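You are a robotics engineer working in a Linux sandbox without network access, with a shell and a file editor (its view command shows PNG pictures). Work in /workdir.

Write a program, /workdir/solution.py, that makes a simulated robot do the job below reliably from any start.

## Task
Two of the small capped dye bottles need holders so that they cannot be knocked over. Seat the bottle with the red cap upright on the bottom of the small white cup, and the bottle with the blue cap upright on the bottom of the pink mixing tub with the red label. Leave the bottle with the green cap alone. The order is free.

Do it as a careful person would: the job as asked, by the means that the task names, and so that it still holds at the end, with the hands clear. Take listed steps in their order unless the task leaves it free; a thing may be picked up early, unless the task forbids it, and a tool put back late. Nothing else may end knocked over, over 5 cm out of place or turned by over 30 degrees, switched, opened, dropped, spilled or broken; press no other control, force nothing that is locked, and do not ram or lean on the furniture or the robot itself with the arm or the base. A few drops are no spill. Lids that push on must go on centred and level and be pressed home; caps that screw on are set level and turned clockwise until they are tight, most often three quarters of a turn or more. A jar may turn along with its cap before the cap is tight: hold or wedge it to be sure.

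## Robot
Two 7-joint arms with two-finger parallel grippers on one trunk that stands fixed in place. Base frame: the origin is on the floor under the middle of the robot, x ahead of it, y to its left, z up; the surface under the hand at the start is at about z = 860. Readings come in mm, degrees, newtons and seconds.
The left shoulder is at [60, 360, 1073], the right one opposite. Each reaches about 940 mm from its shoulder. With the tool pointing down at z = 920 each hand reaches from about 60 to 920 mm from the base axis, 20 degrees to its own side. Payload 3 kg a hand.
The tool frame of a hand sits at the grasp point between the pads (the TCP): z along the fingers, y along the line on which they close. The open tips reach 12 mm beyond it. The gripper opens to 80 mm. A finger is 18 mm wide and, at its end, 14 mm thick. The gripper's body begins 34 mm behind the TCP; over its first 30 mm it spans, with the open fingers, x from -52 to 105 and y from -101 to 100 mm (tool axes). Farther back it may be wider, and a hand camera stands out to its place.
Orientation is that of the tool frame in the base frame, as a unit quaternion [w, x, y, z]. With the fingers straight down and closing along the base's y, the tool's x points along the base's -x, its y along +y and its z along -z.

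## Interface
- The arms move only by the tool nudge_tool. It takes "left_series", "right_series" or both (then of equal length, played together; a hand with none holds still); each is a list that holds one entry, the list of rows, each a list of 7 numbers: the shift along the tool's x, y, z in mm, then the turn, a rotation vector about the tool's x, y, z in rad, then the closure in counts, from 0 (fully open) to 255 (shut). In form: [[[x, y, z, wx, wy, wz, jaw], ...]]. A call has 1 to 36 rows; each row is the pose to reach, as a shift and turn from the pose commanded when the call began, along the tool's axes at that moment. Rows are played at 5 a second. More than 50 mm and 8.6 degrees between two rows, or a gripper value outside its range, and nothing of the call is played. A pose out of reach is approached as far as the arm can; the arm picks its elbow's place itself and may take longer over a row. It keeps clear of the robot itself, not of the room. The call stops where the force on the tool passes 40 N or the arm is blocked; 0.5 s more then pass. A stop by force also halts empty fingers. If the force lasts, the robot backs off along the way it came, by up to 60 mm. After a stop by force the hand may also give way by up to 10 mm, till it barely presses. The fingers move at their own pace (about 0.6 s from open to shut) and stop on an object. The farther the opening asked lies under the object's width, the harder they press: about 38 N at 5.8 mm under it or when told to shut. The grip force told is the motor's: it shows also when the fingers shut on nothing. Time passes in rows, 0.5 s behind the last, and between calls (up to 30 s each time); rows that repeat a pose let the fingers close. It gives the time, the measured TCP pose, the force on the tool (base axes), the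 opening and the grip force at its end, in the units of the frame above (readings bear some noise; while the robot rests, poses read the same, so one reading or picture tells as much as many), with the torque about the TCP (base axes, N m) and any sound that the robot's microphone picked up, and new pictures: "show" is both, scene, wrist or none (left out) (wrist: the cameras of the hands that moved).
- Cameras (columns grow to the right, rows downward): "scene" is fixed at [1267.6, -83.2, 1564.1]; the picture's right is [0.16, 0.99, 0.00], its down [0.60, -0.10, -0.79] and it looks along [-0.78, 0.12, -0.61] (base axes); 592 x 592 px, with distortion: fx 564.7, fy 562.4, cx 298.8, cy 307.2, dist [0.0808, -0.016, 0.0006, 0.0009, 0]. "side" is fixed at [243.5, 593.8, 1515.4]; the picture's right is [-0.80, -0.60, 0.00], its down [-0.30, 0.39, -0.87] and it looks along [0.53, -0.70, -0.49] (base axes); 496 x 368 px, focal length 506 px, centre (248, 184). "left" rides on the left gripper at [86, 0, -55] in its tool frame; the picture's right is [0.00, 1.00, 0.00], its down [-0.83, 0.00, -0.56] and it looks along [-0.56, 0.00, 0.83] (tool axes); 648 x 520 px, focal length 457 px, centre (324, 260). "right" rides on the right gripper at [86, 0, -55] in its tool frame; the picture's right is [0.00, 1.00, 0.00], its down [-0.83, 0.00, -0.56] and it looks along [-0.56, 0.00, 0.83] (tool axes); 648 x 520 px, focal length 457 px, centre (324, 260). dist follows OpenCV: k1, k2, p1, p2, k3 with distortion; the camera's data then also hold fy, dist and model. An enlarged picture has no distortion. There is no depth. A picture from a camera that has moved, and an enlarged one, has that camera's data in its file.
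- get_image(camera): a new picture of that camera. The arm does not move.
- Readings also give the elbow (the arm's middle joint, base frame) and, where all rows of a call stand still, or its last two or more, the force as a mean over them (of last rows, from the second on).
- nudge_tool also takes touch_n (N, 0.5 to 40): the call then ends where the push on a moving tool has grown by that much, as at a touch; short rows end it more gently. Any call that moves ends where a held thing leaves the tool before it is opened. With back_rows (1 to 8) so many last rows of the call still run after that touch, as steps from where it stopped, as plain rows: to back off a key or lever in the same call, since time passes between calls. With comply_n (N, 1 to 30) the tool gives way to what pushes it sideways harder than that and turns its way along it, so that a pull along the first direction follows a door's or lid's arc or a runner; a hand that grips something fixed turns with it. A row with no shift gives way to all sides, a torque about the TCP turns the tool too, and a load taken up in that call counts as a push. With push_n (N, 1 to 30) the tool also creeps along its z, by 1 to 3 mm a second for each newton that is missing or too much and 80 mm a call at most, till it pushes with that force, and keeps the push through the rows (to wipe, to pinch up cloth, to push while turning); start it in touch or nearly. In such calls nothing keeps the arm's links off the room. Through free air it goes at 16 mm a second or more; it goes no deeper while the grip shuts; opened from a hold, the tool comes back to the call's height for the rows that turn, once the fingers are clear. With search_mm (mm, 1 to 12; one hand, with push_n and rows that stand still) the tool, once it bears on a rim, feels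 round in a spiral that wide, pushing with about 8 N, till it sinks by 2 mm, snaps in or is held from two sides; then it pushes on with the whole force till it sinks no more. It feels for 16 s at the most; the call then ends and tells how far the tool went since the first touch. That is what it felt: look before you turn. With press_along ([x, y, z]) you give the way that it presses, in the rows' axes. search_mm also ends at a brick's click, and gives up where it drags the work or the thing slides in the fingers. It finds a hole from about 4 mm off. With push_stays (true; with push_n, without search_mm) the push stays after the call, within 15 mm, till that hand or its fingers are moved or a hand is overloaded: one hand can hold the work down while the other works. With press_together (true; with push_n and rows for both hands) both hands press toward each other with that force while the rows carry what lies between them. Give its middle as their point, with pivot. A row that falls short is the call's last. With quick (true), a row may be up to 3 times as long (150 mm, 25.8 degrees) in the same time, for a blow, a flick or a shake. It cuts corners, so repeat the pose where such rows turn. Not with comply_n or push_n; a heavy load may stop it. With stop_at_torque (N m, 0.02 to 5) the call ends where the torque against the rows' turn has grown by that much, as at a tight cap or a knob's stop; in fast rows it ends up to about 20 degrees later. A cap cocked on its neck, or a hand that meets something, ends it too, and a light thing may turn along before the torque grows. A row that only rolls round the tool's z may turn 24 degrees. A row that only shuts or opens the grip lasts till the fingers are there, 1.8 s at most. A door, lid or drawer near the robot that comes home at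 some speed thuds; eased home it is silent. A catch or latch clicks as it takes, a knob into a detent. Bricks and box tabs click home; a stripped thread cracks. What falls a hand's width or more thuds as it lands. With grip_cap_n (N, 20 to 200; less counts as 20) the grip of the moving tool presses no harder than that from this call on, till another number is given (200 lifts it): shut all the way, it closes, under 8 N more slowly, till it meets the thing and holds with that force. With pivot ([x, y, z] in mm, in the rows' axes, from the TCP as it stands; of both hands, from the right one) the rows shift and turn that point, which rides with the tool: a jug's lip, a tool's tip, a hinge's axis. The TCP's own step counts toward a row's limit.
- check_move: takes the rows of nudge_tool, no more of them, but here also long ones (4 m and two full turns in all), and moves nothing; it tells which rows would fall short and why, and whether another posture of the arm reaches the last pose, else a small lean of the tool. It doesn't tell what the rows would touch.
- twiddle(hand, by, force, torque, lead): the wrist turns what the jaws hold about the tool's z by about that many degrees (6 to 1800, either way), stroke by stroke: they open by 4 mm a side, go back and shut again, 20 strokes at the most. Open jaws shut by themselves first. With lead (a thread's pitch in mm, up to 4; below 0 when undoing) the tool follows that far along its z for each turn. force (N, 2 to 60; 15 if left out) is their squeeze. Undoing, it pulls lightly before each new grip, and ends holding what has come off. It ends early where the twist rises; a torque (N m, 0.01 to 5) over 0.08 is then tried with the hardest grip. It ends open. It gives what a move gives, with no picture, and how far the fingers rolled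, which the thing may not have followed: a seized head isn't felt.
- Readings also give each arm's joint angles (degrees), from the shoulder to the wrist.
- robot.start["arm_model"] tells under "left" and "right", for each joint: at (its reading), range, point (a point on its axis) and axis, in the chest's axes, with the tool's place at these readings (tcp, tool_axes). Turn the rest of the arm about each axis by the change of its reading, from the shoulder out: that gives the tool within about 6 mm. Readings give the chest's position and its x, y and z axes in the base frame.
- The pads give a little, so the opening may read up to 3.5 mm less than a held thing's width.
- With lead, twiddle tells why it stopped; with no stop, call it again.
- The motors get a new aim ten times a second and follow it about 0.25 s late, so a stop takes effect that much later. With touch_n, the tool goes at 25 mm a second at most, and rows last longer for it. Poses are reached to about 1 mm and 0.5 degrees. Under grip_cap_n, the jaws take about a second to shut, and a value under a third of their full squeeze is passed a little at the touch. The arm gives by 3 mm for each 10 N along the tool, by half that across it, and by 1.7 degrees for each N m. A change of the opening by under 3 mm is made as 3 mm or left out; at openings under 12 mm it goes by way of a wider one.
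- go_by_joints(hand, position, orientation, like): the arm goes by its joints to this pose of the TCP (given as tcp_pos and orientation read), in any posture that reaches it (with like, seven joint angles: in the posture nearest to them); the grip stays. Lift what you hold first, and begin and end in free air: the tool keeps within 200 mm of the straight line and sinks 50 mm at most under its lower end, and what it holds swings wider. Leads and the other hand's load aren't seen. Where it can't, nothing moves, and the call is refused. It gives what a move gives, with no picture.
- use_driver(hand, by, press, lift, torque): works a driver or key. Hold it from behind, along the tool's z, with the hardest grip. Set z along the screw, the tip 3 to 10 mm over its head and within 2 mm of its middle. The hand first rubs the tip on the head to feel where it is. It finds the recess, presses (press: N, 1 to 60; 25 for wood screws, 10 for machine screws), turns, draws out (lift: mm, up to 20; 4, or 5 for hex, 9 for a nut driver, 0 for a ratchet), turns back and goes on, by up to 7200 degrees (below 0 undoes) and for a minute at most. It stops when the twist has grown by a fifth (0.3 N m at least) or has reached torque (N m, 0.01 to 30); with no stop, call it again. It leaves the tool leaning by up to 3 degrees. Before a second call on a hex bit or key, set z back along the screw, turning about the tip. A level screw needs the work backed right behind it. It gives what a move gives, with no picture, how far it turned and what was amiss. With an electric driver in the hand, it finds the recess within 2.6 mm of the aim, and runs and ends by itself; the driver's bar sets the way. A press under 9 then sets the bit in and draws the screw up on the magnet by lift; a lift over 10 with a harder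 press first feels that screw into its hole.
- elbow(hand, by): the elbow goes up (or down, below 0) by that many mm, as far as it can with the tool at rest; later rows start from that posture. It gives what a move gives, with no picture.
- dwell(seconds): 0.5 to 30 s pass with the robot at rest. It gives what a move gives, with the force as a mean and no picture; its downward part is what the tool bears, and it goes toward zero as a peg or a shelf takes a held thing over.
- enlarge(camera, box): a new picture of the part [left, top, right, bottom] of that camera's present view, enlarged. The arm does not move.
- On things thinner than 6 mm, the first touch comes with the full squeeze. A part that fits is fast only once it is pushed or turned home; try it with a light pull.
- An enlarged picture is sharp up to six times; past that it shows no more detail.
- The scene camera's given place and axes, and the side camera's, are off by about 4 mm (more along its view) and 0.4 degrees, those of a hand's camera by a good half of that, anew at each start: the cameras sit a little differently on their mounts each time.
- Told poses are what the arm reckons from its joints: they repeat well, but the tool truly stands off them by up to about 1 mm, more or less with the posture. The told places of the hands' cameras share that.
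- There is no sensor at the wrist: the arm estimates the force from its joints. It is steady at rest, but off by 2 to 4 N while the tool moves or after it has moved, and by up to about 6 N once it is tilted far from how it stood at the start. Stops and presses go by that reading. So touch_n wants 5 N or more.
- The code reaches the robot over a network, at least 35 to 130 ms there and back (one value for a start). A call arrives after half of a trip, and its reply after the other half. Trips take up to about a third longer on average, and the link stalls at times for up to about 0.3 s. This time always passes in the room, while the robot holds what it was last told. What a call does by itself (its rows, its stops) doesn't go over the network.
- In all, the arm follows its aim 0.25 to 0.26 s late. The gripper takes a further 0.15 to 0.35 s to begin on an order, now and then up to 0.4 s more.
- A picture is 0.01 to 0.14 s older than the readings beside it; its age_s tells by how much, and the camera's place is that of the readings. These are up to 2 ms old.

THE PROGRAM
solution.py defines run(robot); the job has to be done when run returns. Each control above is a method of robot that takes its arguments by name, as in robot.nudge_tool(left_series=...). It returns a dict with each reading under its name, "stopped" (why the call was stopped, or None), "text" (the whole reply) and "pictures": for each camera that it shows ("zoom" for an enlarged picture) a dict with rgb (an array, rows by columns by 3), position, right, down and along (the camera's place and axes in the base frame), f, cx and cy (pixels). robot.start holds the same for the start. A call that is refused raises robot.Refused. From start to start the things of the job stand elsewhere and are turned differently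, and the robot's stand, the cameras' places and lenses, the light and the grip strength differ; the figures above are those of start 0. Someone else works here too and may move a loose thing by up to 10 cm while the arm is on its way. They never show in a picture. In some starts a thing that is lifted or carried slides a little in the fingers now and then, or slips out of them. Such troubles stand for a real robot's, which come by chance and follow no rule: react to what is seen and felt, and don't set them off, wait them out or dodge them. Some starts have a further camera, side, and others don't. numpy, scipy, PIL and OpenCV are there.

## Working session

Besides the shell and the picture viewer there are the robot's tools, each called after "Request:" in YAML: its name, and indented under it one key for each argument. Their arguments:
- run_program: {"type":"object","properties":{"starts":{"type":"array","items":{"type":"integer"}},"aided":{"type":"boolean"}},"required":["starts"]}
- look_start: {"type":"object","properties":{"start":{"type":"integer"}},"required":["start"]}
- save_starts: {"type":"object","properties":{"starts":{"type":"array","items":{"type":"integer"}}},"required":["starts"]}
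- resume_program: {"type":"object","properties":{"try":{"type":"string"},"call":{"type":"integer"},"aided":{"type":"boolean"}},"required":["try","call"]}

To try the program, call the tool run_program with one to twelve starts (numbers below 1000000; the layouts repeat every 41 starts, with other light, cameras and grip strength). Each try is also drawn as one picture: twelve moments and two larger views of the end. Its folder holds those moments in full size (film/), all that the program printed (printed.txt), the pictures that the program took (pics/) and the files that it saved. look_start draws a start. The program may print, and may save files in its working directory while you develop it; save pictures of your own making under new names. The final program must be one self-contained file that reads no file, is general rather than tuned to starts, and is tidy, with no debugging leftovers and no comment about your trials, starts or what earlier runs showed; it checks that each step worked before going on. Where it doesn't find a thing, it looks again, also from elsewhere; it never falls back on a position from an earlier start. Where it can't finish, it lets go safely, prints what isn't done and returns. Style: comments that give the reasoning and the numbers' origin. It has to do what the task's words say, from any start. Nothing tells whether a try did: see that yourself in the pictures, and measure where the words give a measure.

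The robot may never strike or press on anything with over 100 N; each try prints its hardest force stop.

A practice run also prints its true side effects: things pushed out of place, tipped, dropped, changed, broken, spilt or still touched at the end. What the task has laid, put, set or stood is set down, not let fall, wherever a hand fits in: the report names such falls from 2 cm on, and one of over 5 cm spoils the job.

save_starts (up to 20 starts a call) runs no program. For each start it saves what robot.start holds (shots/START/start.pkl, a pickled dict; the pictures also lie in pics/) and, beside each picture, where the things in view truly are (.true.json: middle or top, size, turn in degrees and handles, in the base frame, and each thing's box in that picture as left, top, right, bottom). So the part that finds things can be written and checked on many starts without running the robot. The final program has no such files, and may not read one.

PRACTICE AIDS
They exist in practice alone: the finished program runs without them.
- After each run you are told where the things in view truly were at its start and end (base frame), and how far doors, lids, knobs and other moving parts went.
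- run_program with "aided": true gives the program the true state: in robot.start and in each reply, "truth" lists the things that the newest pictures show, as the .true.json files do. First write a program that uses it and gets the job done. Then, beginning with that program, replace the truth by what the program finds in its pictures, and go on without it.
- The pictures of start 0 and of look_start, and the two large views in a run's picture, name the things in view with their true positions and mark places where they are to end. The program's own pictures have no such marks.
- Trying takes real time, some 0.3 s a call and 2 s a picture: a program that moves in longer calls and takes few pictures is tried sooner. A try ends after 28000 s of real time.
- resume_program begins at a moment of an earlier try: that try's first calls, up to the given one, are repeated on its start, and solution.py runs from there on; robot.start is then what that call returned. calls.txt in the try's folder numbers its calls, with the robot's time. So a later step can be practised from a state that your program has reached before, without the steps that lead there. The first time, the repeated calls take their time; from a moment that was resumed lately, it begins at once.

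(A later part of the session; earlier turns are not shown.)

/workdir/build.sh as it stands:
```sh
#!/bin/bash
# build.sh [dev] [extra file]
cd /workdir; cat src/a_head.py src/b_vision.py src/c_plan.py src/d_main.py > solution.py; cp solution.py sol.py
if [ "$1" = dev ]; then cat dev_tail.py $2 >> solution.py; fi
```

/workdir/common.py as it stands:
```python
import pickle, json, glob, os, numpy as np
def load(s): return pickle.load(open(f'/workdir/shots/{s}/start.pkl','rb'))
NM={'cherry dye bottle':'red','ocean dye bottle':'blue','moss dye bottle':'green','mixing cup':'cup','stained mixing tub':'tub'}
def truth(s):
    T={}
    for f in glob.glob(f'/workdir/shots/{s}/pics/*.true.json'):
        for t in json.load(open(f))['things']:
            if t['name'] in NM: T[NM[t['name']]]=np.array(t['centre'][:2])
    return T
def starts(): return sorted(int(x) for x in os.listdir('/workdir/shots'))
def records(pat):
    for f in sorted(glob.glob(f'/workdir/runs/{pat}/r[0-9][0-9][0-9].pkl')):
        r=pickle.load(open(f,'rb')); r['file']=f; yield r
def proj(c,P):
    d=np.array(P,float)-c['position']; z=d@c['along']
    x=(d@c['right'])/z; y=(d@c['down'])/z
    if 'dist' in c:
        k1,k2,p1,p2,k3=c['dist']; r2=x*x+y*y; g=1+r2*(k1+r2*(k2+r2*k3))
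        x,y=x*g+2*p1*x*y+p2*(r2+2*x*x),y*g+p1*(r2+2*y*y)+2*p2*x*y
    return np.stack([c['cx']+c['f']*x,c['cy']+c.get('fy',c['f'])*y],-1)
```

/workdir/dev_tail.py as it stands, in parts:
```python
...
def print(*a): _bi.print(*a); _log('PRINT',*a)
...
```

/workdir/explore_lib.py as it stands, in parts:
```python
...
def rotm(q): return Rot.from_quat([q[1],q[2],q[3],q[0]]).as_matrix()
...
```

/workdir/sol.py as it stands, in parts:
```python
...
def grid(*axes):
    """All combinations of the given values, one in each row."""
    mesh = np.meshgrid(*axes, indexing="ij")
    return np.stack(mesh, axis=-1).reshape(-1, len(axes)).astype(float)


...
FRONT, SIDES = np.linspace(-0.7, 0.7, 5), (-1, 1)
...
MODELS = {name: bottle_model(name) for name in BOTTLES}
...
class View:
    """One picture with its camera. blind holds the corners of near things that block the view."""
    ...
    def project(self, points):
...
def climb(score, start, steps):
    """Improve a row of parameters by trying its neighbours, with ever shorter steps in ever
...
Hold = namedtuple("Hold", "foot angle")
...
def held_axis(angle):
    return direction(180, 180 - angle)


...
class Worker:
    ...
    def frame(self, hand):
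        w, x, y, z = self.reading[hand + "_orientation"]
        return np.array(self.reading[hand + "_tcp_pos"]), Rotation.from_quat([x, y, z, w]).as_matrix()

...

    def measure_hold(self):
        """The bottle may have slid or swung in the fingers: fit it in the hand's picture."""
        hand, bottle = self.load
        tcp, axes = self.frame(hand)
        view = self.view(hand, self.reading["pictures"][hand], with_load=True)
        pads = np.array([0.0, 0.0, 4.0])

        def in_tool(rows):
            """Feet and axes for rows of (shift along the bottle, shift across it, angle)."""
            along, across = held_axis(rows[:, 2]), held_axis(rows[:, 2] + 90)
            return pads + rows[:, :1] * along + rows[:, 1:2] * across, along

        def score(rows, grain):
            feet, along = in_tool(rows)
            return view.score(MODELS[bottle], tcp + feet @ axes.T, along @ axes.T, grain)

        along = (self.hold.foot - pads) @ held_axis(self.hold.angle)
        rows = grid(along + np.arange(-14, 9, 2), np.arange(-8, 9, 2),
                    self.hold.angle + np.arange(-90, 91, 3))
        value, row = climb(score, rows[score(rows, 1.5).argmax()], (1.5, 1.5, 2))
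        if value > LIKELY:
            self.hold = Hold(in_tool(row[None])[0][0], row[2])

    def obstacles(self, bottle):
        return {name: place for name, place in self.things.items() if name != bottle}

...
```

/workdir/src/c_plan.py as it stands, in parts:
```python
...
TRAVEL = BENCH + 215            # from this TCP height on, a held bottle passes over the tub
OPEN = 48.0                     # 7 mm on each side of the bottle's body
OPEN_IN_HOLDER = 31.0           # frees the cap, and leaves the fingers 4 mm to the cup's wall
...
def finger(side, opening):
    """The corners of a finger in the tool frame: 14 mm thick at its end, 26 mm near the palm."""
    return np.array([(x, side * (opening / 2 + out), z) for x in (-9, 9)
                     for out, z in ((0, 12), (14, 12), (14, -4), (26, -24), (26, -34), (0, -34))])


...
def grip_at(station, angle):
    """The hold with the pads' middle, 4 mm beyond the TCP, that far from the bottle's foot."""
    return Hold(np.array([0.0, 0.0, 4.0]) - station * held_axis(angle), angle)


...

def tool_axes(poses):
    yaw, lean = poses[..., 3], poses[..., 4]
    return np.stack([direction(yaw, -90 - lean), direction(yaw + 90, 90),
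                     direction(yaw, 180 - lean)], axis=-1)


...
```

```bash
cd /workdir && cat > showh.py <<'EOF'
import pickle,cv2,numpy as np,sys
from sol import *
from explore_lib import rotm
T=[]
for f in sys.argv[1:]:
    r=pickle.load(open(f'runs/{f}.pkl','rb')); h=r['load'][0]; R=rotm(r[h+'_orientation']); p=np.array(r[h+'_tcp_pos'])
    v=View(r['pictures'][h],R@r['mounts'][h]); im=r['pictures'][h]['rgb'].copy(); hold=Hold(*r['hold'])
    a=np.linspace(0,2*np.pi,40)[:,None]; ring=np.cos(a)*held_axis(hold.angle+90)+np.sin(a)*np.array([0,1,0])
    for hh,rr in((0,16.5),(12.5,16.5),(41,16.5),(47.5,16.5),(83.5,10.8)):
        for x,y in zip(*v.project(p+(hold.foot+hh*held_axis(hold.angle)+rr*ring)@R.T)): cv2.circle(im,(int(x),int(y)),1,(0,255,0),-1)
    T.append(im)
cv2.imwrite('view/t.png',np.hstack(T)[...,::-1])
EOF
python3 showh.py 008_start5/r017 008_start11/r005 008_start11/r011
```

```text
(no output)
```

View /workdir/view/t.png

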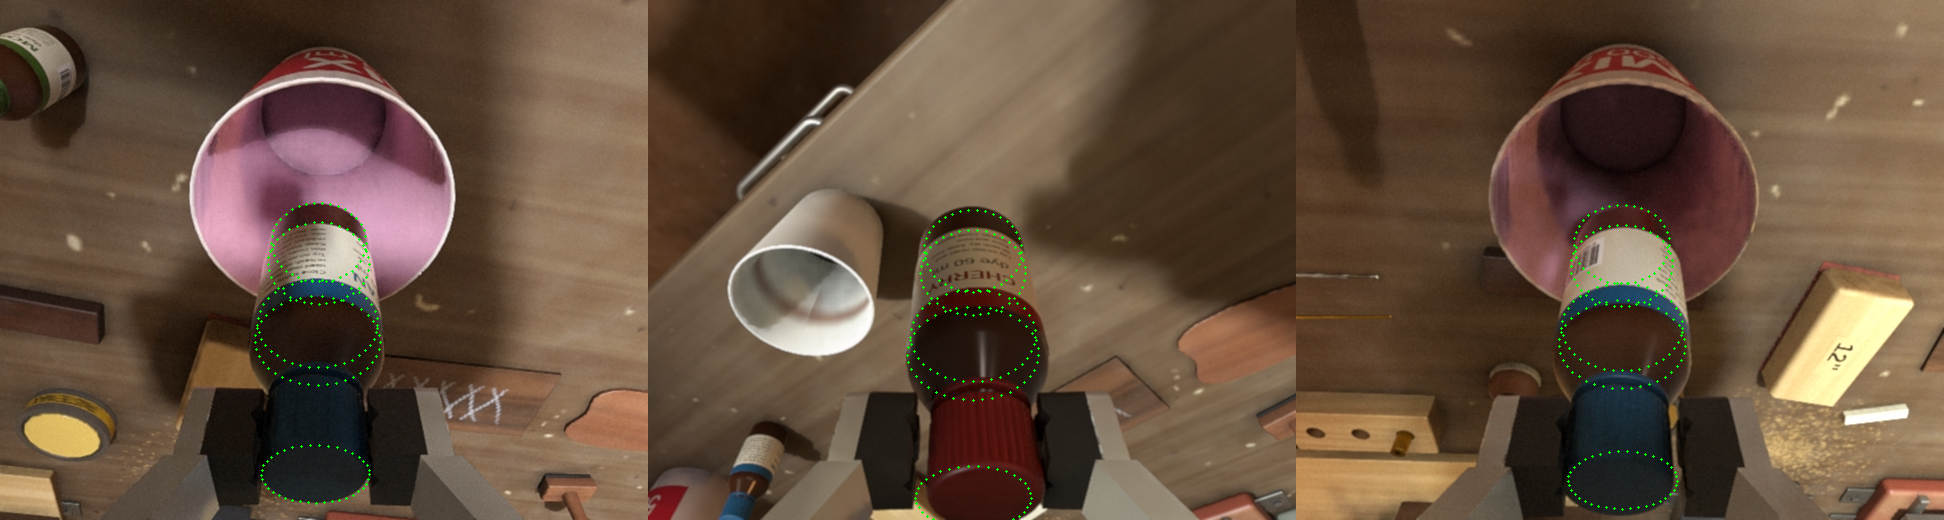

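```bash
cd /workdir && python3 - <<'EOF'
s=open('src/d_main.py').read()
a=s.index("    def measure_hold(self):"); b=s.index("    def obstacles(self")
s=s[:a]+'''    def measure_hold(self):
        """The bottle may have slid or swung in the fingers: fit it in the hand's picture."""
        hand, bottle = self.load
        view = self.view(hand, self.reading["pictures"][hand], with_load=True)
        self.hold = fit_hold(view, bottle, self.hold, *self.frame(hand))

'''+s[b:]
open('src/d_main.py','w').write(s)
s=open('src/c_plan.py').read()
s=s.replace('''def tool_axes(poses):''','''def fit_hold(view, bottle, hold, tcp, axes):
    """The hold as the hand's picture shows it, or the old one if the picture is unclear."""
    def in_tool(rows):
        """Feet and axes for rows of (slide out of the pads, sideways shift, swing about the pads)."""
        along = held_axis(hold.angle + rows[:, 2])
        swings = Rotation.from_euler("y", rows[:, 2:], degrees=True)
        return PADS + swings.apply(hold.foot - PADS) - rows[:, :1] * along + rows[:, 1:2] * (0, 1, 0), along

    def score(rows, grain):
        feet, along = in_tool(rows)
        # Tipped as far the other side of the line of sight, a bottle looks much the same, so
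        # the smaller change is favoured.
        return (view.score(MODELS[bottle], tcp + feet @ axes.T, along @ axes.T, grain)
                - 0.003 * np.abs(rows[:, 2]) - 0.005 * np.abs(rows[:, 0]))

    rows = grid(np.arange(-4, 15, 2), (-1.5, 0, 1.5), np.arange(-90, 91, 3))
    value, row = climb(score, rows[score(rows, 1.5).argmax()], (1.5, 1, 2))
    return Hold(in_tool(row[None])[0][0] * (1, 0, 1), hold.angle + row[2]) if value > 0.45 else hold


def tool_axes(poses):''')
s=s.replace('''    """The hold with the pads' middle, 4 mm beyond the TCP, that far from the bottle's foot."""
    return Hold(np.array([0.0, 0.0, 4.0]) - station''','''    """The hold with the middle of the pads that far from the bottle's foot."""
    return Hold(PADS - station''')
s=s.replace('''OPEN = 48.0 ''','''PADS = np.array([0.0, 0.0, 4.0])    # the middle of the pads, in the tool frame
OPEN = 48.0 ''')
open('src/c_plan.py','w').write(s)
EOF
./build.sh dev; cat > evalh.py <<'EOF'
from common import *
import sol,sys
from sol import *
from explore_lib import rotm
_c=sol.climb; V=[]
def climb2(*a):
    r=_c(*a); V.append(r); return r
sol.climb=climb2
prev=None
for r in records(sys.argv[1]):
    if not r.get('load'): prev=None; continue
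    h,b=r['load']; R=rotm(r[h+'_orientation']); p=np.array(r[h+'_tcp_pos'])
    if prev is None: prev=Hold(*r['hold'])
    blind=[p+(finger(s,r[h+'_width'])*(1.2,1,1.15))@R.T for s in SIDES]
    v=View(r['pictures'][h],R@r['mounts'][h],blind)
    new=fit_hold(v,b,prev,p,R); a=held_axis(new.angle); t=r['all'][b]
    e0=p+R@(prev.foot+42.5*held_axis(prev.angle))-t['centre']
    print(r['file'][14:-4],b,round(V[-1][0],2),V[-1][1].round(1),'before',(e0).round(1),'after',(p+R@(new.foot+42.5*a)-t['centre']).round(1),f"tilt {np.degrees(np.arccos((R@a)[2])):.0f}/{t['tilt']}")
    prev=new
EOF
python3 evalh.py '008_*'
```

```text
008_start1/r005 red 0.87 [-1.8 -0.2  0. ] before [-1.1  0.  -0.7] after [-1.1  0.   1.1] tilt 0/0
008_start1/r006 red 0.84 [-1.3 -0.1  0. ] before [-0.8 -1.   1.5] after [-0.8 -1.   2.8] tilt 1/1
008_start1/r010 blue 0.75 [-2.2 -1.4  0.8] before [ 1.3  0.5 -0.1] after [0.9 0.6 2.1] tilt 1/1
008_start1/r011 blue 0.82 [-0.4 -1.5  0. ] before [-0.3  0.6  1.4] after [-0.3  0.6  1.8] tilt 5/5
008_start11/r005 red 0.78 [ 0.  -0.1  1.2] before [ 1.7 -0.7 -0.3] after [ 1.2 -0.3 -0.3] tilt 1/2
008_start11/r006 red 0.88 [-0.4  1.2  0. ] before [ 1.3 -0.7 -0. ] after [ 1.3 -0.8  0.3] tilt 4/3
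008_start11/r010 blue 0.89 [-0.9 -0.9  0. ] before [-0.7  0.3 -0.4] after [-0.7  0.3  0.5] tilt 0/2
008_start11/r011 blue 0.73 [-0.4 -0.4  0. ] before [-0.2 -0.3  0.4] after [-0.2 -0.3  0.8] tilt 2/2
008_start5/r005 red 0.9 [-1.3 -0.2 -1.8] before [-1.3  0.3  0.5] after [-0.5 -0.1  1.8] tilt 2/1
008_start5/r006 red 0.94 [-0.8 -0.1  1. ] before [-1.5 -0.5  2.4] after [-1.9 -0.5  3.1] tilt 3/4
008_start5/r010 blue 0.66 [-2.8 -0.4 -0.5] before [ 1.5  0.4 -0.7] after [1.7 0.5 2.1] tilt 0/0
008_start5/r011 blue 0.73 [0.8 0.9 1.8] before [ 2.4 -0.5  2.4] after [ 1.6 -0.5  1.6] tilt 2/1
008_start5/r016 blue 0.9 [-1.2 -0.2  0. ] before [-0.7  0.1  0.3] after [-0.7  0.1  1.6] tilt 0/0
008_start5/r017 blue 0.74 [-0.6  0.6 -0.2] before [-0.7 -0.2  1.7] after [-0.6 -0.2  2.2] tilt 2/1
008_start5/r018 blue 0.93 [1.1 0.  0.8] before [ 0.3 -1.3  2. ] after [-0.2 -0.3  1.4] tilt 44/44
008_start5/r019 blue 0.9 [ 0.2 -0.2  0. ] before [-0.2 -0.3  1.1] after [-0.3 -0.2  1. ] tilt 45/44
008_start5/r020 blue 0.74 [-0.8  0.6 -0.8] before [-0.6 -0.5  0.6] after [-0.2 -0.5  1.4] tilt 2/1
008_start5/r021 blue 0.93 [0.6 0.5 0.8] before [ 0.5 -0.4  1.1] after [0.1 0.2 1. ] tilt 44/43
008_start5/r022 blue 0.9 [ 0.2 -0.2 -0.2] before [0.3 0.3 1.3] after [0.2 0.4 1.1] tilt 44/44
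008_start5/r023 blue 0.74 [ 0.2  1.2 -1.2] before [-0.9 -1.   1.1] after [-0.1 -0.8  1. ] tilt 3/2
008_start5/r027 blue 0.9 [-0.4  0.5  0.2] before [-0.2 -0.1  0.3] after [-0.3 -0.2  0.7] tilt 0/0
008_start5/r028 blue 0.75 [0.2 1.  0. ] before [ 0.5 -0.4  1. ] after [ 0.5 -0.4  0.8] tilt 2/2
```

```bash
cd /workdir && python3 - <<'EOF'
s=open('src/c_plan.py').read()
s=s.replace('''    return Hold(in_tool(row[None])[0][0] * (1, 0, 1), hold.angle + row[2]) if value > 0.45 else hold
''','''    if value < 0.45 or (abs(row[0]) < 2.5 and abs(row[2]) < 3):     # that is within the fit's error
        return hold
    return Hold(in_tool(row[None])[0][0] * (1, 0, 1), hold.angle + row[2])
''').replace('or the old one if the picture is unclear.','or the old one if it shows no clear change.')
open('src/c_plan.py','w').write(s)
EOF
./build.sh dev
```

```text
(no output)
```

Request:
run_program:
  starts: [0,7,9,17,18,19,20,21,22,23,24,25]
  aided: true

```text
start 0: the program ran to its end; ended at 82 s after 26 calls; force stops 0; side effects: none; picture: runs/009_start0/film.png
truly, at the start (base frame, mm): cherry dye bottle middle [781.0, -20.0, 902.0], turned -161.0 degrees; mixing cup middle [674.0, 97.0, 900.0], turned -166.0 degrees; ocean dye bottle middle [828.0, 84.0, 902.0], turned 89.0 degrees; stained mixing tub middle [664.0, -143.0, 918.0], turned 62.0 degrees; moss dye bottle middle [700.0, -277.0, 902.0], turned -90.0 degrees
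truly, at the end (base frame, mm): cherry dye bottle middle [674.0, 96.0, 906.0], turned -145.0 degrees; mixing cup middle [674.0, 97.0, 900.0], turned -166.0 degrees; ocean dye bottle middle [663.0, -143.0, 906.0], turned 74.0 degrees; stained mixing tub middle [664.0, -143.0, 918.0], turned 62.0 degrees
truly, parts that move: frets drawer slides from 0 (shut) to 320 (open) mm: 0 at the start, 0 to 0 on the way, 0 at the end; bridges drawer slides from 0 (shut) to 320 (open) mm: 0 at the start, 0 to 0 on the way, 0 at the end; branding press die slides from 0 (shut) to 22 (open) mm: 0 at the start, 0 to 0 on the way, 0 at the end; branding press sliding table slides from 0 (shut) to 140 (open) mm: 0 at the start, 0 to 0 on the way, 0 at the end; nuts drawer slides from 0 (shut) to 320 (open) mm: 0 at the start, 0 to 0 on the way, 0 at the end; branding press switch turns from 0 (shut) to 44 (open) degrees: -0 at the start, -0 to -0 on the way, -0 at the end; tuners drawer slides from 0 (shut) to 320 (open) mm: 0 at the start, 0 to 0 on the way, 0 at the end
Both bottles stand upright in their holders.

start 7: the program ran to its end; ended at 76 s after 25 calls; force stops 0; side effects: none; picture: runs/009_start7/film.png
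truly, at the start (base frame, mm): cherry dye bottle middle [784.0, 160.0, 902.0], turned -155.0 degrees; mixing cup middle [748.0, 444.0, 900.0], turned -150.0 degrees; ocean dye bottle middle [744.0, 98.0, 902.0], turned 178.0 degrees; stained mixing tub middle [661.0, -58.0, 918.0], turned 1.0 degrees; moss dye bottle middle [700.0, -206.0, 902.0], turned -90.0 degrees
truly, at the end (base frame, mm): cherry dye bottle middle [748.0, 444.0, 906.0], turned -149.0 degrees; mixing cup middle [748.0, 444.0, 900.0], turned -150.0 degrees; ocean dye bottle middle [662.0, -58.0, 906.0], turned 167.0 degrees; stained mixing tub middle [661.0, -58.0, 918.0], turned 2.0 degrees
truly, parts that move: frets drawer slides from 0 (shut) to 320 (open) mm: 0 at the start, 0 to 0 on the way, 0 at the end; bridges drawer slides from 0 (shut) to 320 (open) mm: 0 at the start, 0 to 0 on the way, 0 at the end; branding press switch turns from 0 (shut) to 44 (open) degrees: -0 at the start, -0 to -0 on the way, -0 at the end; branding press die slides from 0 (shut) to 22 (open) mm: 0 at the start, 0 to 0 on the way, 0 at the end; knobs drawer slides from 0 (shut) to 320 (open) mm: 0 at the start, 0 to 0 on the way, 0 at the end; bench scale tare button slides from 0 (shut) to 2 (open) mm: -0 at the start, -0 to -0 on the way, -0 at the end
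Both bottles stand upright in their holders.

start 9: the program ran to its end; ended at 120 s after 44 calls; force stops 0; side effects: none; picture: runs/009_start9/film.png
truly, at the start (base frame, mm): cherry dye bottle middle [883.0, 362.0, 902.0], turned -113.0 degrees; mixing cup middle [781.0, 509.0, 900.0], turned -42.0 degrees; ocean dye bottle middle [677.0, -105.0, 902.0], turned -152.0 degrees; stained mixing tub middle [863.0, -31.0, 918.0], turned -154.0 degrees; moss dye bottle middle [750.0, -228.0, 902.0], turned -90.0 degrees
truly, at the end (base frame, mm): cherry dye bottle middle [781.0, 512.0, 906.0], turned -109.0 degrees; mixing cup middle [781.0, 509.0, 900.0], turned -42.0 degrees; ocean dye bottle middle [862.0, -33.0, 906.0], turned -148.0 degrees; stained mixing tub middle [863.0, -32.0, 918.0], turned -153.0 degrees
truly, parts that move: nuts drawer slides from 0 (shut) to 320 (open) mm: 0 at the start, 0 to 0 on the way, 0 at the end; knobs drawer slides from 0 (shut) to 320 (open) mm: 0 at the start, 0 to 0 on the way, 0 at the end; fret press ram slides from 0 (shut) to 22 (open) mm: 0 at the start, 0 to 0 on the way, 0 at the end; bench scale tare button slides from 0 (shut) to 2 (open) mm: -0 at the start, -0 to -0 on the way, -0 at the end; fret press sliding table slides from 0 (shut) to 130 (open) mm: 0 at the start, 0 to 0 on the way, 0 at the end; frets drawer slides from 0 (shut) to 320 (open) mm: 0 at the start, 0 to 0 on the way, 0 at the end; bridges drawer slides from 0 (shut) to 320 (open) mm: 0 at the start, 0 to 0 on the way, 0 at the end; branding press die slides from 0 (shut) to 22 (open) mm: 0 at the start, 0 to 0 on the way, 0 at the end
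red bottle: the bottle slipped out of the fingers; looking again
blue bottle: there is no clear way to put the bottle down; looking again
Both bottles stand upright in their holders.

start 17: the program ran to its end; ended at 74 s after 25 calls; force stops 0; side effects: none; picture: runs/009_start17/film.png
truly, at the start (base frame, mm): cherry dye bottle middle [842.0, 93.0, 902.0], turned -117.0 degrees; mixing cup middle [700.0, 346.0, 900.0], turned 116.0 degrees; ocean dye bottle middle [684.0, 137.0, 902.0], turned 142.0 degrees; stained mixing tub middle [686.0, -86.0, 918.0], turned -98.0 degrees; moss dye bottle middle [700.0, -236.0, 902.0], turned -90.0 degrees
truly, at the end (base frame, mm): cherry dye bottle middle [698.0, 350.0, 906.0], turned -101.0 degrees; mixing cup middle [700.0, 346.0, 900.0], turned 117.0 degrees; ocean dye bottle middle [686.0, -85.0, 906.0], turned 129.0 degrees; stained mixing tub middle [686.0, -86.0, 918.0], turned -98.0 degrees
truly, parts that move: frets drawer slides from 0 (shut) to 320 (open) mm: 0 at the start, 0 to 0 on the way, 0 at the end; branding press die slides from 0 (shut) to 22 (open) mm: 0 at the start, 0 to 0 on the way, 0 at the end; bridges drawer slides from 0 (shut) to 320 (open) mm: 0 at the start, 0 to 0 on the way, 0 at the end; branding press sliding table slides from 0 (shut) to 140 (open) mm: 0 at the start, 0 to 0 on the way, 0 at the end; knobs drawer slides from 0 (shut) to 320 (open) mm: 0 at the start, 0 to 0 on the way, 0 at the end; branding press switch turns from 0 (shut) to 44 (open) degrees: -0 at the start, -0 to -0 on the way, -0 at the end
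Both bottles stand upright in their holders.

start 18: the program ran to its end; ended at 163 s after 52 calls; force stops 0; side effects: none; picture: runs/009_start18/film.png
truly, at the start (base frame, mm): cherry dye bottle middle [819.0, -119.0, 902.0], turned -38.0 degrees; mixing cup middle [759.0, 78.0, 900.0], turned -56.0 degrees; ocean dye bottle middle [649.0, -109.0, 902.0], turned -160.0 degrees; stained mixing tub middle [659.0, -366.0, 918.0], turned -84.0 degrees; moss dye bottle middle [700.0, -511.0, 902.0], turned -90.0 degrees
truly, at the end (base frame, mm): cherry dye bottle middle [760.0, 77.0, 906.0], turned 135.0 degrees; mixing cup middle [759.0, 78.0, 900.0], turned -56.0 degrees; ocean dye bottle middle [661.0, -367.0, 906.0], turned 173.0 degrees; stained mixing tub middle [659.0, -366.0, 918.0], turned -85.0 degrees
truly, parts that move: frets drawer slides from 0 (shut) to 320 (open) mm: 0 at the start, 0 to 0 on the way, 0 at the end; bridges drawer slides from 0 (shut) to 320 (open) mm: 0 at the start, 0 to 0 on the way, 0 at the end; branding press die slides from 0 (shut) to 22 (open) mm: 0 at the start, 0 to 0 on the way, 0 at the end; branding press sliding table slides from 0 (shut) to 140 (open) mm: 0 at the start, 0 to 0 on the way, 0 at the end; tuners drawer slides from 0 (shut) to 320 (open) mm: 0 at the start, 0 to 0 on the way, 0 at the end; plates drawer slides from 0 (shut) to 320 (open) mm: 0 at the start, 0 to 0 on the way, 0 at the end; nuts drawer slides from 0 (shut) to 320 (open) mm: 0 at the start, 0 to 0 on the way, 0 at the end; knobs drawer slides from 0 (shut) to 320 (open) mm: 0 at the start, 0 to 0 on the way, 0 at the end
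red bottle: the bottle slipped out of the fingers; looking again
red stand left 72 54
Both bottles stand upright in their holders.

start 19: the program ran to its end; ended at 80 s after 26 calls; force stops 0; side effects: none; picture: runs/009_start19/film.png
truly, at the start (base frame, mm): cherry dye bottle middle [723.0, -146.0, 902.0], turned 157.0 degrees; mixing cup middle [794.0, 62.0, 900.0], turned -49.0 degrees; ocean dye bottle middle [821.0, -86.0, 902.0], turned -62.0 degrees; stained mixing tub middle [764.0, -262.0, 918.0], turned 67.0 degrees; moss dye bottle middle [700.0, -509.0, 902.0], turned -90.0 degrees
truly, at the end (base frame, mm): cherry dye bottle middle [794.0, 62.0, 906.0], turned 172.0 degrees; mixing cup middle [794.0, 62.0, 900.0], turned -49.0 degrees; ocean dye bottle middle [766.0, -262.0, 906.0], turned -73.0 degrees; stained mixing tub middle [764.0, -262.0, 918.0], turned 67.0 degrees
truly, parts that move: frets drawer slides from 0 (shut) to 320 (open) mm: 0 at the start, 0 to 0 on the way, 0 at the end; bridges drawer slides from 0 (shut) to 320 (open) mm: 0 at the start, 0 to 0 on the way, 0 at the end; tuners drawer slides from 0 (shut) to 320 (open) mm: 0 at the start, 0 to 0 on the way, 0 at the end; branding press die slides from 0 (shut) to 22 (open) mm: 0 at the start, 0 to 0 on the way, 0 at the end; nuts drawer slides from 0 (shut) to 320 (open) mm: 0 at the start, 0 to 0 on the way, 0 at the end; branding press switch turns from 0 (shut) to 44 (open) degrees: -0 at the start, -0 to -0 on the way, -0 at the end; branding press sliding table slides from 0 (shut) to 140 (open) mm: 0 at the start, 0 to 0 on the way, 0 at the end; thickness gauge zero button slides from 0 (shut) to 4 (open) mm: -0 at the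 start, -0 to -0 on the way, -0 at the end
Both bottles stand upright in their holders.

start 20: the program ran to its end; ended at 80 s after 26 calls; force stops 0; side effects: none; picture: runs/009_start20/film.png
truly, at the start (base frame, mm): cherry dye bottle middle [768.0, 51.0, 902.0], turned -57.0 degrees; mixing cup middle [665.0, 213.0, 900.0], turned -173.0 degrees; ocean dye bottle middle [595.0, -279.0, 902.0], turned -41.0 degrees; stained mixing tub middle [731.0, -399.0, 918.0], turned 97.0 degrees; moss dye bottle middle [650.0, -531.0, 902.0], turned -90.0 degrees; cherry headstock veneer middle [880.0, 182.0, 862.0], turned -94.0 degrees; dry rosewood bridge middle [840.0, -390.0, 867.0], turned -93.0 degrees
truly, at the end (base frame, mm): cherry dye bottle middle [667.0, 213.0, 906.0], turned -46.0 degrees; mixing cup middle [665.0, 213.0, 900.0], turned -173.0 degrees; ocean dye bottle middle [732.0, -399.0, 906.0], turned -53.0 degrees; stained mixing tub middle [731.0, -399.0, 918.0], turned 97.0 degrees
truly, parts that move: frets drawer slides from 0 (shut) to 320 (open) mm: 0 at the start, 0 to 0 on the way, 0 at the end; bridges drawer slides from 0 (shut) to 320 (open) mm: 0 at the start, 0 to 0 on the way, 0 at the end; branding press die slides from 0 (shut) to 22 (open) mm: 0 at the start, 0 to 0 on the way, 0 at the end; branding press sliding table slides from 0 (shut) to 140 (open) mm: 0 at the start, 0 to 0 on the way, 0 at the end; knobs drawer slides from 0 (shut) to 320 (open) mm: 0 at the start, 0 to 0 on the way, 0 at the end; branding press switch turns from 0 (shut) to 44 (open) degrees: -0 at the start, -0 to -0 on the way, -0 at the end; plates drawer slides from 0 (shut) to 320 (open) mm: 0 at the start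, 0 to 0 on the way, 0 at the end
Both bottles stand upright in their holders.

start 21: the program ran to its end; ended at 112 s after 40 calls; force stops 0; side effects: none; picture: runs/009_start21/film.png
truly, at the start (base frame, mm): cherry dye bottle middle [619.0, -270.0, 902.0], turned -52.0 degrees; mixing cup middle [807.0, 77.0, 900.0], turned -54.0 degrees; ocean dye bottle middle [698.0, -333.0, 902.0], turned -80.0 degrees; stained mixing tub middle [830.0, -551.0, 918.0], turned -162.0 degrees
truly, at the end (base frame, mm): cherry dye bottle middle [808.0, 78.0, 906.0], turned -29.0 degrees; mixing cup middle [807.0, 77.0, 900.0], turned -54.0 degrees; ocean dye bottle middle [832.0, -545.0, 906.0], turned -111.0 degrees; stained mixing tub middle [830.0, -551.0, 918.0], turned -162.0 degrees
truly, parts that move: frets drawer slides from 0 (shut) to 320 (open) mm: 0 at the start, 0 to 0 on the way, 0 at the end; tuners drawer slides from 0 (shut) to 320 (open) mm: 0 at the start, 0 to 0 on the way, 0 at the end; bridges drawer slides from 0 (shut) to 320 (open) mm: 0 at the start, 0 to 0 on the way, 0 at the end; plates drawer slides from 0 (shut) to 320 (open) mm: 0 at the start, 0 to 0 on the way, 0 at the end; branding press die slides from 0 (shut) to 22 (open) mm: 0 at the start, 0 to 0 on the way, 0 at the end; branding press switch turns from 0 (shut) to 44 (open) degrees: -0 at the start, -0 to -0 on the way, -0 at the end; nuts drawer slides from 0 (shut) to 320 (open) mm: 0 at the start, 0 to 0 on the way, 0 at the end; branding press sliding table slides from 0 (shut) to 140 (open) mm: 0 at the start, 0 to 0 on the way, 0 at the end
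blue bottle: the bottle slipped out of the fingers; looking again
blue bottle: the bottle slipped out of the fingers; looking again
Both bottles stand upright in their holders.

start 22: the program ran to its end; ended at 79 s after 26 calls; force stops 0; side effects: none; picture: runs/009_start22/film.png
truly, at the start (base frame, mm): cherry dye bottle middle [626.0, 78.0, 902.0], turned 2.0 degrees; mixing cup middle [730.0, 488.0, 900.0], turned -177.0 degrees; ocean dye bottle middle [769.0, 38.0, 902.0], turned -166.0 degrees; stained mixing tub middle [758.0, -214.0, 918.0], turned -76.0 degrees
truly, at the end (base frame, mm): cherry dye bottle middle [729.0, 487.0, 906.0], turned 40.0 degrees; mixing cup middle [730.0, 488.0, 900.0], turned -177.0 degrees; ocean dye bottle middle [758.0, -214.0, 906.0], turned 177.0 degrees; stained mixing tub middle [758.0, -214.0, 918.0], turned -76.0 degrees
truly, parts that move: frets drawer slides from 0 (shut) to 320 (open) mm: 0 at the start, 0 to 0 on the way, 0 at the end; bridges drawer slides from 0 (shut) to 320 (open) mm: 0 at the start, 0 to 0 on the way, 0 at the end; nuts drawer slides from 0 (shut) to 320 (open) mm: 0 at the start, 0 to 0 on the way, 0 at the end; knobs drawer slides from 0 (shut) to 320 (open) mm: 0 at the start, 0 to 0 on the way, 0 at the end; branding press die slides from 0 (shut) to 22 (open) mm: 0 at the start, 0 to 0 on the way, 0 at the end
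Both bottles stand upright in their holders.

start 23: the program ran to its end; ended at 88 s after 32 calls; force stops 0; side effects: none; picture: runs/009_start23/film.png
truly, at the start (base frame, mm): cherry dye bottle middle [823.0, -243.0, 902.0], turned 81.0 degrees; mixing cup middle [631.0, -55.0, 900.0], turned -7.0 degrees; ocean dye bottle middle [653.0, -225.0, 902.0], turned 106.0 degrees; stained mixing tub middle [715.0, -350.0, 918.0], turned -42.0 degrees; moss dye bottle middle [700.0, -517.0, 902.0], turned -90.0 degrees
truly, at the end (base frame, mm): cherry dye bottle middle [632.0, -61.0, 906.0], turned 107.0 degrees; mixing cup middle [631.0, -55.0, 900.0], turned -7.0 degrees; ocean dye bottle middle [708.0, -351.0, 906.0], turned 125.0 degrees; stained mixing tub middle [715.0, -350.0, 918.0], turned -42.0 degrees
truly, parts that move: frets drawer slides from 0 (shut) to 320 (open) mm: 0 at the start, 0 to 0 on the way, 0 at the end; bridges drawer slides from 0 (shut) to 320 (open) mm: 0 at the start, 0 to 0 on the way, 0 at the end; plates drawer slides from 0 (shut) to 320 (open) mm: 0 at the start, 0 to 0 on the way, 0 at the end
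red bottle: the bottle slipped out of the fingers; looking again
Both bottles stand upright in their holders.

start 24: the program ran to its end; ended at 75 s after 25 calls; force stops 0; side effects: none; picture: runs/009_start24/film.png
truly, at the start (base frame, mm): cherry dye bottle middle [600.0, 22.0, 902.0], turned 157.0 degrees; mixing cup middle [643.0, 169.0, 900.0], turned -106.0 degrees; ocean dye bottle middle [564.0, -168.0, 902.0], turned 178.0 degrees; stained mixing tub middle [612.0, -77.0, 918.0], turned 89.0 degrees; moss dye bottle middle [650.0, -405.0, 902.0], turned -90.0 degrees; cherry headstock veneer middle [880.0, 232.0, 862.0], turned -94.0 degrees
truly, at the end (base frame, mm): cherry dye bottle middle [640.0, 170.0, 906.0], turned -150.0 degrees; mixing cup middle [643.0, 169.0, 900.0], turned -106.0 degrees; ocean dye bottle middle [614.0, -78.0, 906.0], turned -134.0 degrees; stained mixing tub middle [612.0, -77.0, 918.0], turned 89.0 degrees
truly, parts that move: frets drawer slides from 0 (shut) to 320 (open) mm: 0 at the start, 0 to 0 on the way, 0 at the end; bridges drawer slides from 0 (shut) to 320 (open) mm: 0 at the start, 0 to 0 on the way, 0 at the end; nuts drawer slides from 0 (shut) to 320 (open) mm: 0 at the start, 0 to 0 on the way, 0 at the end; knobs drawer slides from 0 (shut) to 320 (open) mm: 0 at the start, 0 to 0 on the way, 0 at the end; tuners drawer slides from 0 (shut) to 320 (open) mm: 0 at the start, 0 to 0 on the way, 0 at the end
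Both bottles stand upright in their holders.

start 25: the program ran to its end; ended at 88 s after 30 calls; force stops 0; side effects: none; picture: runs/009_start25/film.png
truly, at the start (base frame, mm): cherry dye bottle middle [845.0, -63.0, 902.0], turned 126.0 degrees; mixing cup middle [797.0, 220.0, 900.0], turned -120.0 degrees; ocean dye bottle middle [698.0, -265.0, 902.0], turned -96.0 degrees; stained mixing tub middle [684.0, -372.0, 918.0], turned -168.0 degrees
truly, at the end (base frame, mm): cherry dye bottle middle [796.0, 224.0, 906.0], turned 146.0 degrees; mixing cup middle [797.0, 221.0, 900.0], turned -121.0 degrees; ocean dye bottle middle [684.0, -372.0, 906.0], turned -146.0 degrees; stained mixing tub middle [684.0, -372.0, 918.0], turned -168.0 degrees
truly, parts that move: frets drawer slides from 0 (shut) to 320 (open) mm: 0 at the start, 0 to 0 on the way, 0 at the end; bridges drawer slides from 0 (shut) to 320 (open) mm: 0 at the start, 0 to 0 on the way, 0 at the end; branding press die slides from 0 (shut) to 22 (open) mm: 0 at the start, 0 to 0 on the way, 0 at the end; branding press sliding table slides from 0 (shut) to 140 (open) mm: 0 at the start, 0 to 0 on the way, 0 at the end; thickness gauge zero button slides from 0 (shut) to 4 (open) mm: -0 at the start, -0 to -0 on the way, -0 at the end; branding press lever turns from 0 (shut) to 80 (open) degrees: -0 at the start, -0 to -0 on the way, -0 at the end; fret press ram slides from 0 (shut) to 22 (open) mm: 0 at the start, 0 to 0 on the way, 0 at the end; branding press switch turns from 0 (shut) to 44 (open) degrees: -0 at the start, -0 to -0 on the way, -0 at the end
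red bottle: things have moved; looking again
Both bottles stand upright in their holders.
```

```bash
cd /workdir && cat > lg.sh <<'EOF'
#!/bin/bash
# lg.sh run from-pattern [lines]
sed -n "/$2/,\$p" /workdir/runs/$1/log.txt | grep -v "make_room\|set_down/set_jaws" | sed "s/ seated \[.*//; s/stopped in row [0-9]* ([a-z]* hand): /STOP /; s/^      look [0-9.]*s/   ~/" | head -${3:-40}
EOF
chmod +x lg.sh; ./lg.sh 009_start9 "MOVE blue" 32; echo; ./lg.sh 009_start18 "MOVE red" 42; echo; ./lg.sh 009_start25 "MOVE red" 10
```

```text
MOVE blue seat right cost 13 st 78 ang 21 [676, -106, 942, 22, 21] [860, -34, 951, 22, 21] 0.4s
  64.2 n20 r12 pick right [676, -106, 1007, 22, 21] w48.0 F1.7 
   ~ tub e1.0, blue e0.5
  69.0 n21 r13 pick right [676, -106, 941, 22, 21] w48.0 F1.1 
   ~ blue e1.8
  70.8 n22 r- pick/set_jaws right [676, -106, 942, 22, 21] w22.9 F1.1 
  73.6 n23 r14 pick/rise right [677, -106, 1075, 22, 21] w22.4 F-3.2 
   ~ green e1.7, HOLD st 78.0 x 0.0 ang 21.0, err [0.2, -0.4, 1.7] tilt 0/1
PRINT blue bottle: there is no clear way to put the bottle down; looking again
  75.3 n24 r- withdraw/rise right [677, -106, 1075, 22, 21] w22.4 F-3.1 
  76.5 n25 r- withdraw right [676, -106, 1076, 22, 21] w22.4 F-2.8 
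  79.7 n26 r- withdraw/set_down right [677, -106, 953, 22, 21] w22.4 F1.6 
  82.1 n27 r- withdraw/set_down right [676, -107, 943, 22, 21] w22.4 F2.4 STOP the force on the tool changed
  86.8 n29 r15 withdraw/set_down/rise right [676, -107, 1075, 22, 21] w48.3 F-1.2 
   ~ tub e0.6, green e2.2, blue e0.5 NEW[677, -108]
MOVE blue seat right cost 15 st 78 ang 24 [675, -108, 942, 22, 24] [861, -32, 952, 22, 24] 0.4s
  89.3 n30 r16 pick right [676, -108, 1007, 22, 24] w48.3 F-0.4 
   ~ tub e3.1, blue e0.9
  94.0 n31 r17 pick right [676, -107, 942, 22, 24] w48.3 F0.9 
   ~ blue e2.4
  95.7 n32 r- pick/set_jaws right [676, -107, 942, 22, 24] w22.9 F0.9 
  98.5 n33 r18 pick/rise right [676, -107, 1075, 22, 24] w22.9 F-0.4 
   ~ green e2.8, HOLD st 78.0 x -0.0 ang 24.0, err [0.5, 0.6, -0.3] tilt 0/1
 101.9 n34 r19 carry right [856, -34, 1075, 22, 24] w22.7 F1.0 
   ~ tub e1.2, HOLD st 78.0 x -0.0 ang 24.0, err [1.3, 1.2, 0.8] tilt 0/0
 105.4 n35 r- set_down right [862, -32, 965, 22, 24] w22.7 F1.0 
 107.8 n36 r- set_down right [862, -32, 952, 22, 24] w22.7 F1.0 
 112.5 n38 r20 set_down/rise right [854, -35, 1076, 23, 24] w30.7 F-0.3 
   ~ tub e0.6
 116.5 n39 r21 survey right [519, -280, 1327, 0, 0] w80.0 F-0.2 
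   ~ tub e1.6, green e1.8
 120.3 n40 r22 survey left [519, 280, 1330, 0, 0] w80.0 F-0.7 

MOVE red seat right cost 4 st 72 ang 12 [820, -123, 936, 17, 12] [758, 77, 940, 32, 12] 0.6s
  14.9 n4 r3 pick right [820, -122, 1001, 17, 12] w48.1 F4.9 
   ~ red e0.5
  19.6 n5 r4 pick right [818, -118, 936, 18, 12] w48.1 F5.5 
   ~ red e1.8
  21.5 n6 r- pick/set_jaws right [818, -118, 936, 18, 12] w25.2 F4.8 
  24.1 n7 r5 pick/rise right [818, -118, 1061, 18, 12] w0.0 F2.8 STOP the held thing left the tool
PRINT red bottle: the bottle slipped out of the fingers; looking again
  25.4 n8 r- withdraw/rise right [818, -118, 1075, 18, 12] w0.0 F2.6 
  27.2 n9 r6 find right [744, -142, 1150, 18, 0] w80.1 F2.7 
   ~ cup e1.9, red e3.0 NEW[754, -123] lying 179
   no reach left [769, -123, 878, -181, -30] [697, 27, 878, -120, -30]
MOVE blue seat right cost 0 st 77 ang 0 [649, -110, 941, 23, 0] [659, -369, 945, -1, 0] 0.7s
  38.3 n11 r7 pick right [650, -112, 1003, 23, 0] w48.1 F4.5 
   ~ blue e0.9, red e3.0
  42.9 n12 r8 pick right [648, -109, 941, 23, 0] w48.1 F5.7 
   ~ blue e0.5, red e12.3 NEW[754, -110] lying -161
  44.9 n13 r- pick/set_jaws right [648, -109, 941, 23, 0] w22.6 F5.6 
  47.7 n14 r9 pick/rise right [647, -110, 1075, 23, 0] w22.6 F-0.9 
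   ~ cup e1.2, red e2.5 NEW[755, -123] lying 180, HOLD st 77.0 x -0.0 ang 0.0, err [-0.9, -0.6, 0.4] tilt 0/0
  51.5 n15 r10 carry right [660, -369, 1075, -1, 0] w22.1 F3.9 
   ~ tub e0.8, green e2.1, HOLD st 77.0 x -0.0 ang 0.0, err [-1.2, -0.0, 0.7] tilt 0/0
  55.5 n16 r- set_down right [659, -366, 957, -1, 0] w22.1 F2.5 
  58.2 n17 r- set_down right [659, -366, 946, -1, 0] w22.1 F3.7 STOP the force on the tool changed
  62.7 n19 r11 set_down/rise right [660, -367, 1075, -1, 0] w31.2 F3.6 
   ~ tub e0.4, green e2.2
  65.8 n20 r12 survey right [521, -281, 1330, 0, 0] w79.8 F2.8 
   ~ cup e4.2, tub e3.7, green e4.4, red e4.4
  69.5 n21 r13 survey left [520, 280, 1330, 0, 0] w80.1 F0.5 
   ~ cup e1.9, red e2.1
MOVE red stand left cost 40 st 72 ang 54 [723, -125, 877, -178, -40] [670, -48, 934, -34, 54] 1.2s
  79.0 n23 r- pick left [634, 55, 1189, -99, -22] w48.1 F-0.8 
  83.8 n24 r14 pick left [723, -125, 941, -178, -40] w48.1 F0.0 
   ~ red e1.1
  88.2 n25 r15 pick left [723, -122, 877, -181, -40] w48.1 F-0.4 
   ~ red e2.2
  90.0 n26 r- pick/set_jaws left [723, -122, 878, -181, -40] w24.2 F2.2 
  93.6 n27 r16 pick/rise left [724, -122, 1076, -181, -40] w23.4 F-1.1 
   ~ HOLD st 72.2 x 0.0 ang 51.0, err [-3.1, -0.0, 2.8] tilt 91/93
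  98.0 n28 r- carry left [696, -84, 1075, -107, 5] w23.4 F-0.8 
 102.3 n29 r17 carry left [670, -48, 1075, -34, 51] w22.9 F-1.0 
   ~ HOLD st 72.2 x 0.0 ang 51.0, err [-3.4, 1.7, 3.6] tilt 0/2

MOVE red seat left cost 10 st 72 ang 30 [843, -60, 935, -28, 30] [794, 222, 939, -11, 30] 0.4s
  15.8 n4 r3 pick left [843, -60, 1001, -28, 30] w48.1 F1.9 
   ~ red e0.8
  20.5 n5 r4 pick left [843, -61, 935, -28, 30] w48.1 F2.6 
   ~ red e3.1
PRINT red bottle: things have moved; looking again
  23.5 n6 r- withdraw/rise left [834, -56, 1076, -28, 30] w48.1 F1.3 
MOVE red seat left cost 10 st 72 ang 33 [846, -63, 935, -28, 33] [794, 223, 939, -11, 33] 0.3s
  25.5 n7 r5 pick left [846, -64, 1000, -29, 33] w48.1 F1.6 
   ~ red e0.6
```

```bash
cd /workdir && ./lg.sh 009_start21 "MOVE blue" 48; echo; ./lg.sh 009_start23 "MOVE red" 40
```

```text
MOVE blue seat right cost 2 st 78 ang 6 [698, -334, 942, 2, 6] [831, -551, 946, -14, 6] 0.3s
  51.7 n14 r8 pick right [698, -334, 1007, 2, 6] w48.0 F-0.8 
   ~ blue e0.9
  56.2 n15 r9 pick right [699, -333, 942, 2, 6] w48.0 F0.0 
   ~ blue e0.6
  58.0 n16 r- pick/set_jaws right [699, -333, 943, 2, 6] w24.1 F-0.6 
  59.2 n17 r10 pick/rise right [698, -332, 988, 2, 7] w0.0 F-0.1 STOP the held thing left the tool;
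PRINT blue bottle: the bottle slipped out of the fingers; looking again
  61.5 n18 r- withdraw/rise right [699, -332, 1075, 2, 6] w0.0 F-2.7 
  63.2 n19 r11 find right [618, -337, 1149, 2, 0] w80.0 F-1.1 
   ~ tub e1.2, blue e0.8 NEW[701, -329]
MOVE blue seat right cost 2 st 78 ang 6 [701, -329, 942, 3, 6] [829, -552, 946, -14, 6] 0.3s
  66.6 n20 r12 pick right [702, -329, 1008, 3, 6] w48.0 F1.7 
   ~ blue e0.6
  71.1 n21 r13 pick right [701, -329, 942, 3, 6] w48.0 F0.4 
   ~ blue e0.3
  72.8 n22 r- pick/set_jaws right [701, -329, 942, 3, 6] w24.1 F0.4 
  74.2 n23 r14 pick/rise right [702, -328, 1000, 3, 6] w0.0 F-0.4 STOP the held thing left the tool;
PRINT blue bottle: the bottle slipped out of the fingers; looking again
  76.2 n24 r- withdraw/rise right [701, -329, 1075, 3, 6] w0.0 F-1.5 
  78.0 n25 r15 find right [622, -333, 1149, 3, 0] w79.8 F-0.6 
   ~ tub e1.4, blue e0.2 NEW[706, -325]
MOVE blue seat right cost 2 st 78 ang 6 [706, -325, 942, 3, 6] [831, -550, 946, -14, 6] 0.3s
  81.4 n26 r16 pick right [706, -325, 1008, 3, 6] w47.9 F0.6 
   ~ blue e0.4
  85.9 n27 r17 pick right [706, -325, 941, 3, 6] w47.9 F-0.5 
   ~ blue e0.5
  87.5 n28 r- pick/set_jaws right [706, -325, 942, 3, 6] w24.3 F-0.4 
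  90.3 n29 r18 pick/rise right [706, -325, 1075, 3, 6] w24.3 F-1.5 
   ~ HOLD st 78.0 x -0.0 ang 6.0, err [1.1, 0.2, -0.4] tilt 0/1
  93.9 n30 r19 carry right [829, -551, 1074, -14, 6] w22.8 F-1.6 
   ~ tub e1.9, HOLD st 80.9 x -0.0 ang 6.8, err [0.7, -0.6, 0.5] tilt 1/3
  97.6 n31 r- set_down right [832, -549, 961, -14, 7] w22.3 F0.6 
 100.5 n32 r- set_down right [832, -550, 951, -14, 7] w22.1 F0.0 STOP the force on the tool change
 105.1 n34 r20 set_down/rise right [832, -550, 1074, -14, 6] w31.0 F-3.0 
   ~ tub e1.8
 109.1 n35 r21 survey right [518, -280, 1328, 0, 0] w79.8 F-1.1 
   ~ cup e0.8, tub e0.6, green e0.2
 112.5 n36 r22 survey left [520, 280, 1330, 0, 0] w80.0 F0.4 
   ~ cup e1.1
PRINT Both bottles stand upright in their holders.

MOVE red seat right cost 1 st 72 ang 0 [826, -240, 936, 9, 0] [633, -49, 940, 28, 0] 0.9s
  16.1 n4 r3 pick right [826, -240, 1001, 9, 0] w48.0 F-0.3 
   ~ red e0.7
  20.7 n5 r4 pick right [824, -242, 936, 9, 0] w48.0 F0.8 
   ~ red e1.6
  22.7 n6 r- pick/set_jaws right [824, -242, 936, 9, 0] w25.2 F0.4 
  24.2 n7 r5 pick/rise right [824, -242, 987, 9, 0] w0.0 F0.0 STOP the held thing left the tool;
PRINT red bottle: the bottle slipped out of the fingers; looking again
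  26.3 n8 r- withdraw/rise right [822, -242, 1075, 9, 0] w0.0 F-0.1 
  28.1 n9 r6 find right [746, -256, 1150, 9, 0] w79.9 F0.3 
   ~ tub e1.9, red e2.8 NEW[826, -246]
MOVE red seat right cost 1 st 72 ang 0 [826, -246, 936, 3, 0] [633, -49, 940, 28, 0] 0.9s
  32.2 n10 r7 pick right [825, -247, 1002, 4, 0] w48.0 F-0.2 
   ~ red e1.3
  37.0 n11 r8 pick right [826, -248, 936, 3, 0] w48.0 F-1.4 
   ~ red e1.0
  38.3 n12 r- pick/set_jaws right [827, -248, 935, 3, 0] w25.7 F-1.0 
  41.0 n13 r9 pick/rise right [820, -248, 1075, 3, 0] w18.7 F-1.3 
   ~ HOLD st 90.1 x -0.0 ang 1.5, err [-0.4, 2.3, 1.7] tilt 1/5
  44.9 n14 r10 carry right [633, -49, 1076, 28, 2] w18.7 F-0.8 
   ~ cup e1.2, HOLD st 90.1 x -0.0 ang 1.5, err [-0.9, 2.1, 2.2] tilt 0/5
  48.5 n15 r- set_down right [630, -55, 971, 28, 2] w18.7 F0.1 
  50.8 n16 r- set_down right [630, -54, 961, 28, 1] w18.7 F1.2 STOP the force on the tool changed
  55.2 n18 r11 set_down/rise right [629, -55, 1075, 28, 1] w30.7 F-0.4 
   ~ cup e1.5
MOVE blue seat right cost 2 st 77 ang 0 [656, -222, 941, -17, 0] [717, -349, 945, 1, 0] 0.4s
  59.0 n19 r12 pick right [656, -222, 1006, -17, 0] w47.5 F0.6 
   ~ blue e0.7
  63.6 n20 r13 pick right [654, -225, 941, -17, 0] w47.5 F0.7 
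   ~ blue e1.3
  65.4 n21 r- pick/set_jaws right [654, -225, 941, -17, 0] w23.8 F0.8 
  68.2 n22 r14 pick/rise right [654, -225, 1075, -17, 0] w23.8 F0.2 
   ~ tub e2.0, HOLD st 77.0 x -0.0 ang 0.0, err [1.3, -1.0, -0.5] tilt 0/1
  70.8 n23 r15 carry right [716, -352, 1075, 0, 0] w23.8 F-0.6 
   ~ tub e1.0, HOLD st 77.0 x 0.0 ang -4.8, err [3.5, -0.9, 0.4] tilt 5/1
  74.4 n24 r- set_down right [716, -349, 958, 1, -4] w23.8 F-0.4 
  76.8 n25 r- set_down right [716, -351, 946, 1, -5] w23.8 F1.7 
  81.4 n27 r16 set_down/rise right [716, -350, 1075, 1, -5] w30.7 F-0.5 
   ~ tub e1.1
  84.6 n28 r17 survey right [521, -280, 1330, 0, 0] w79.9 F0.3 
```

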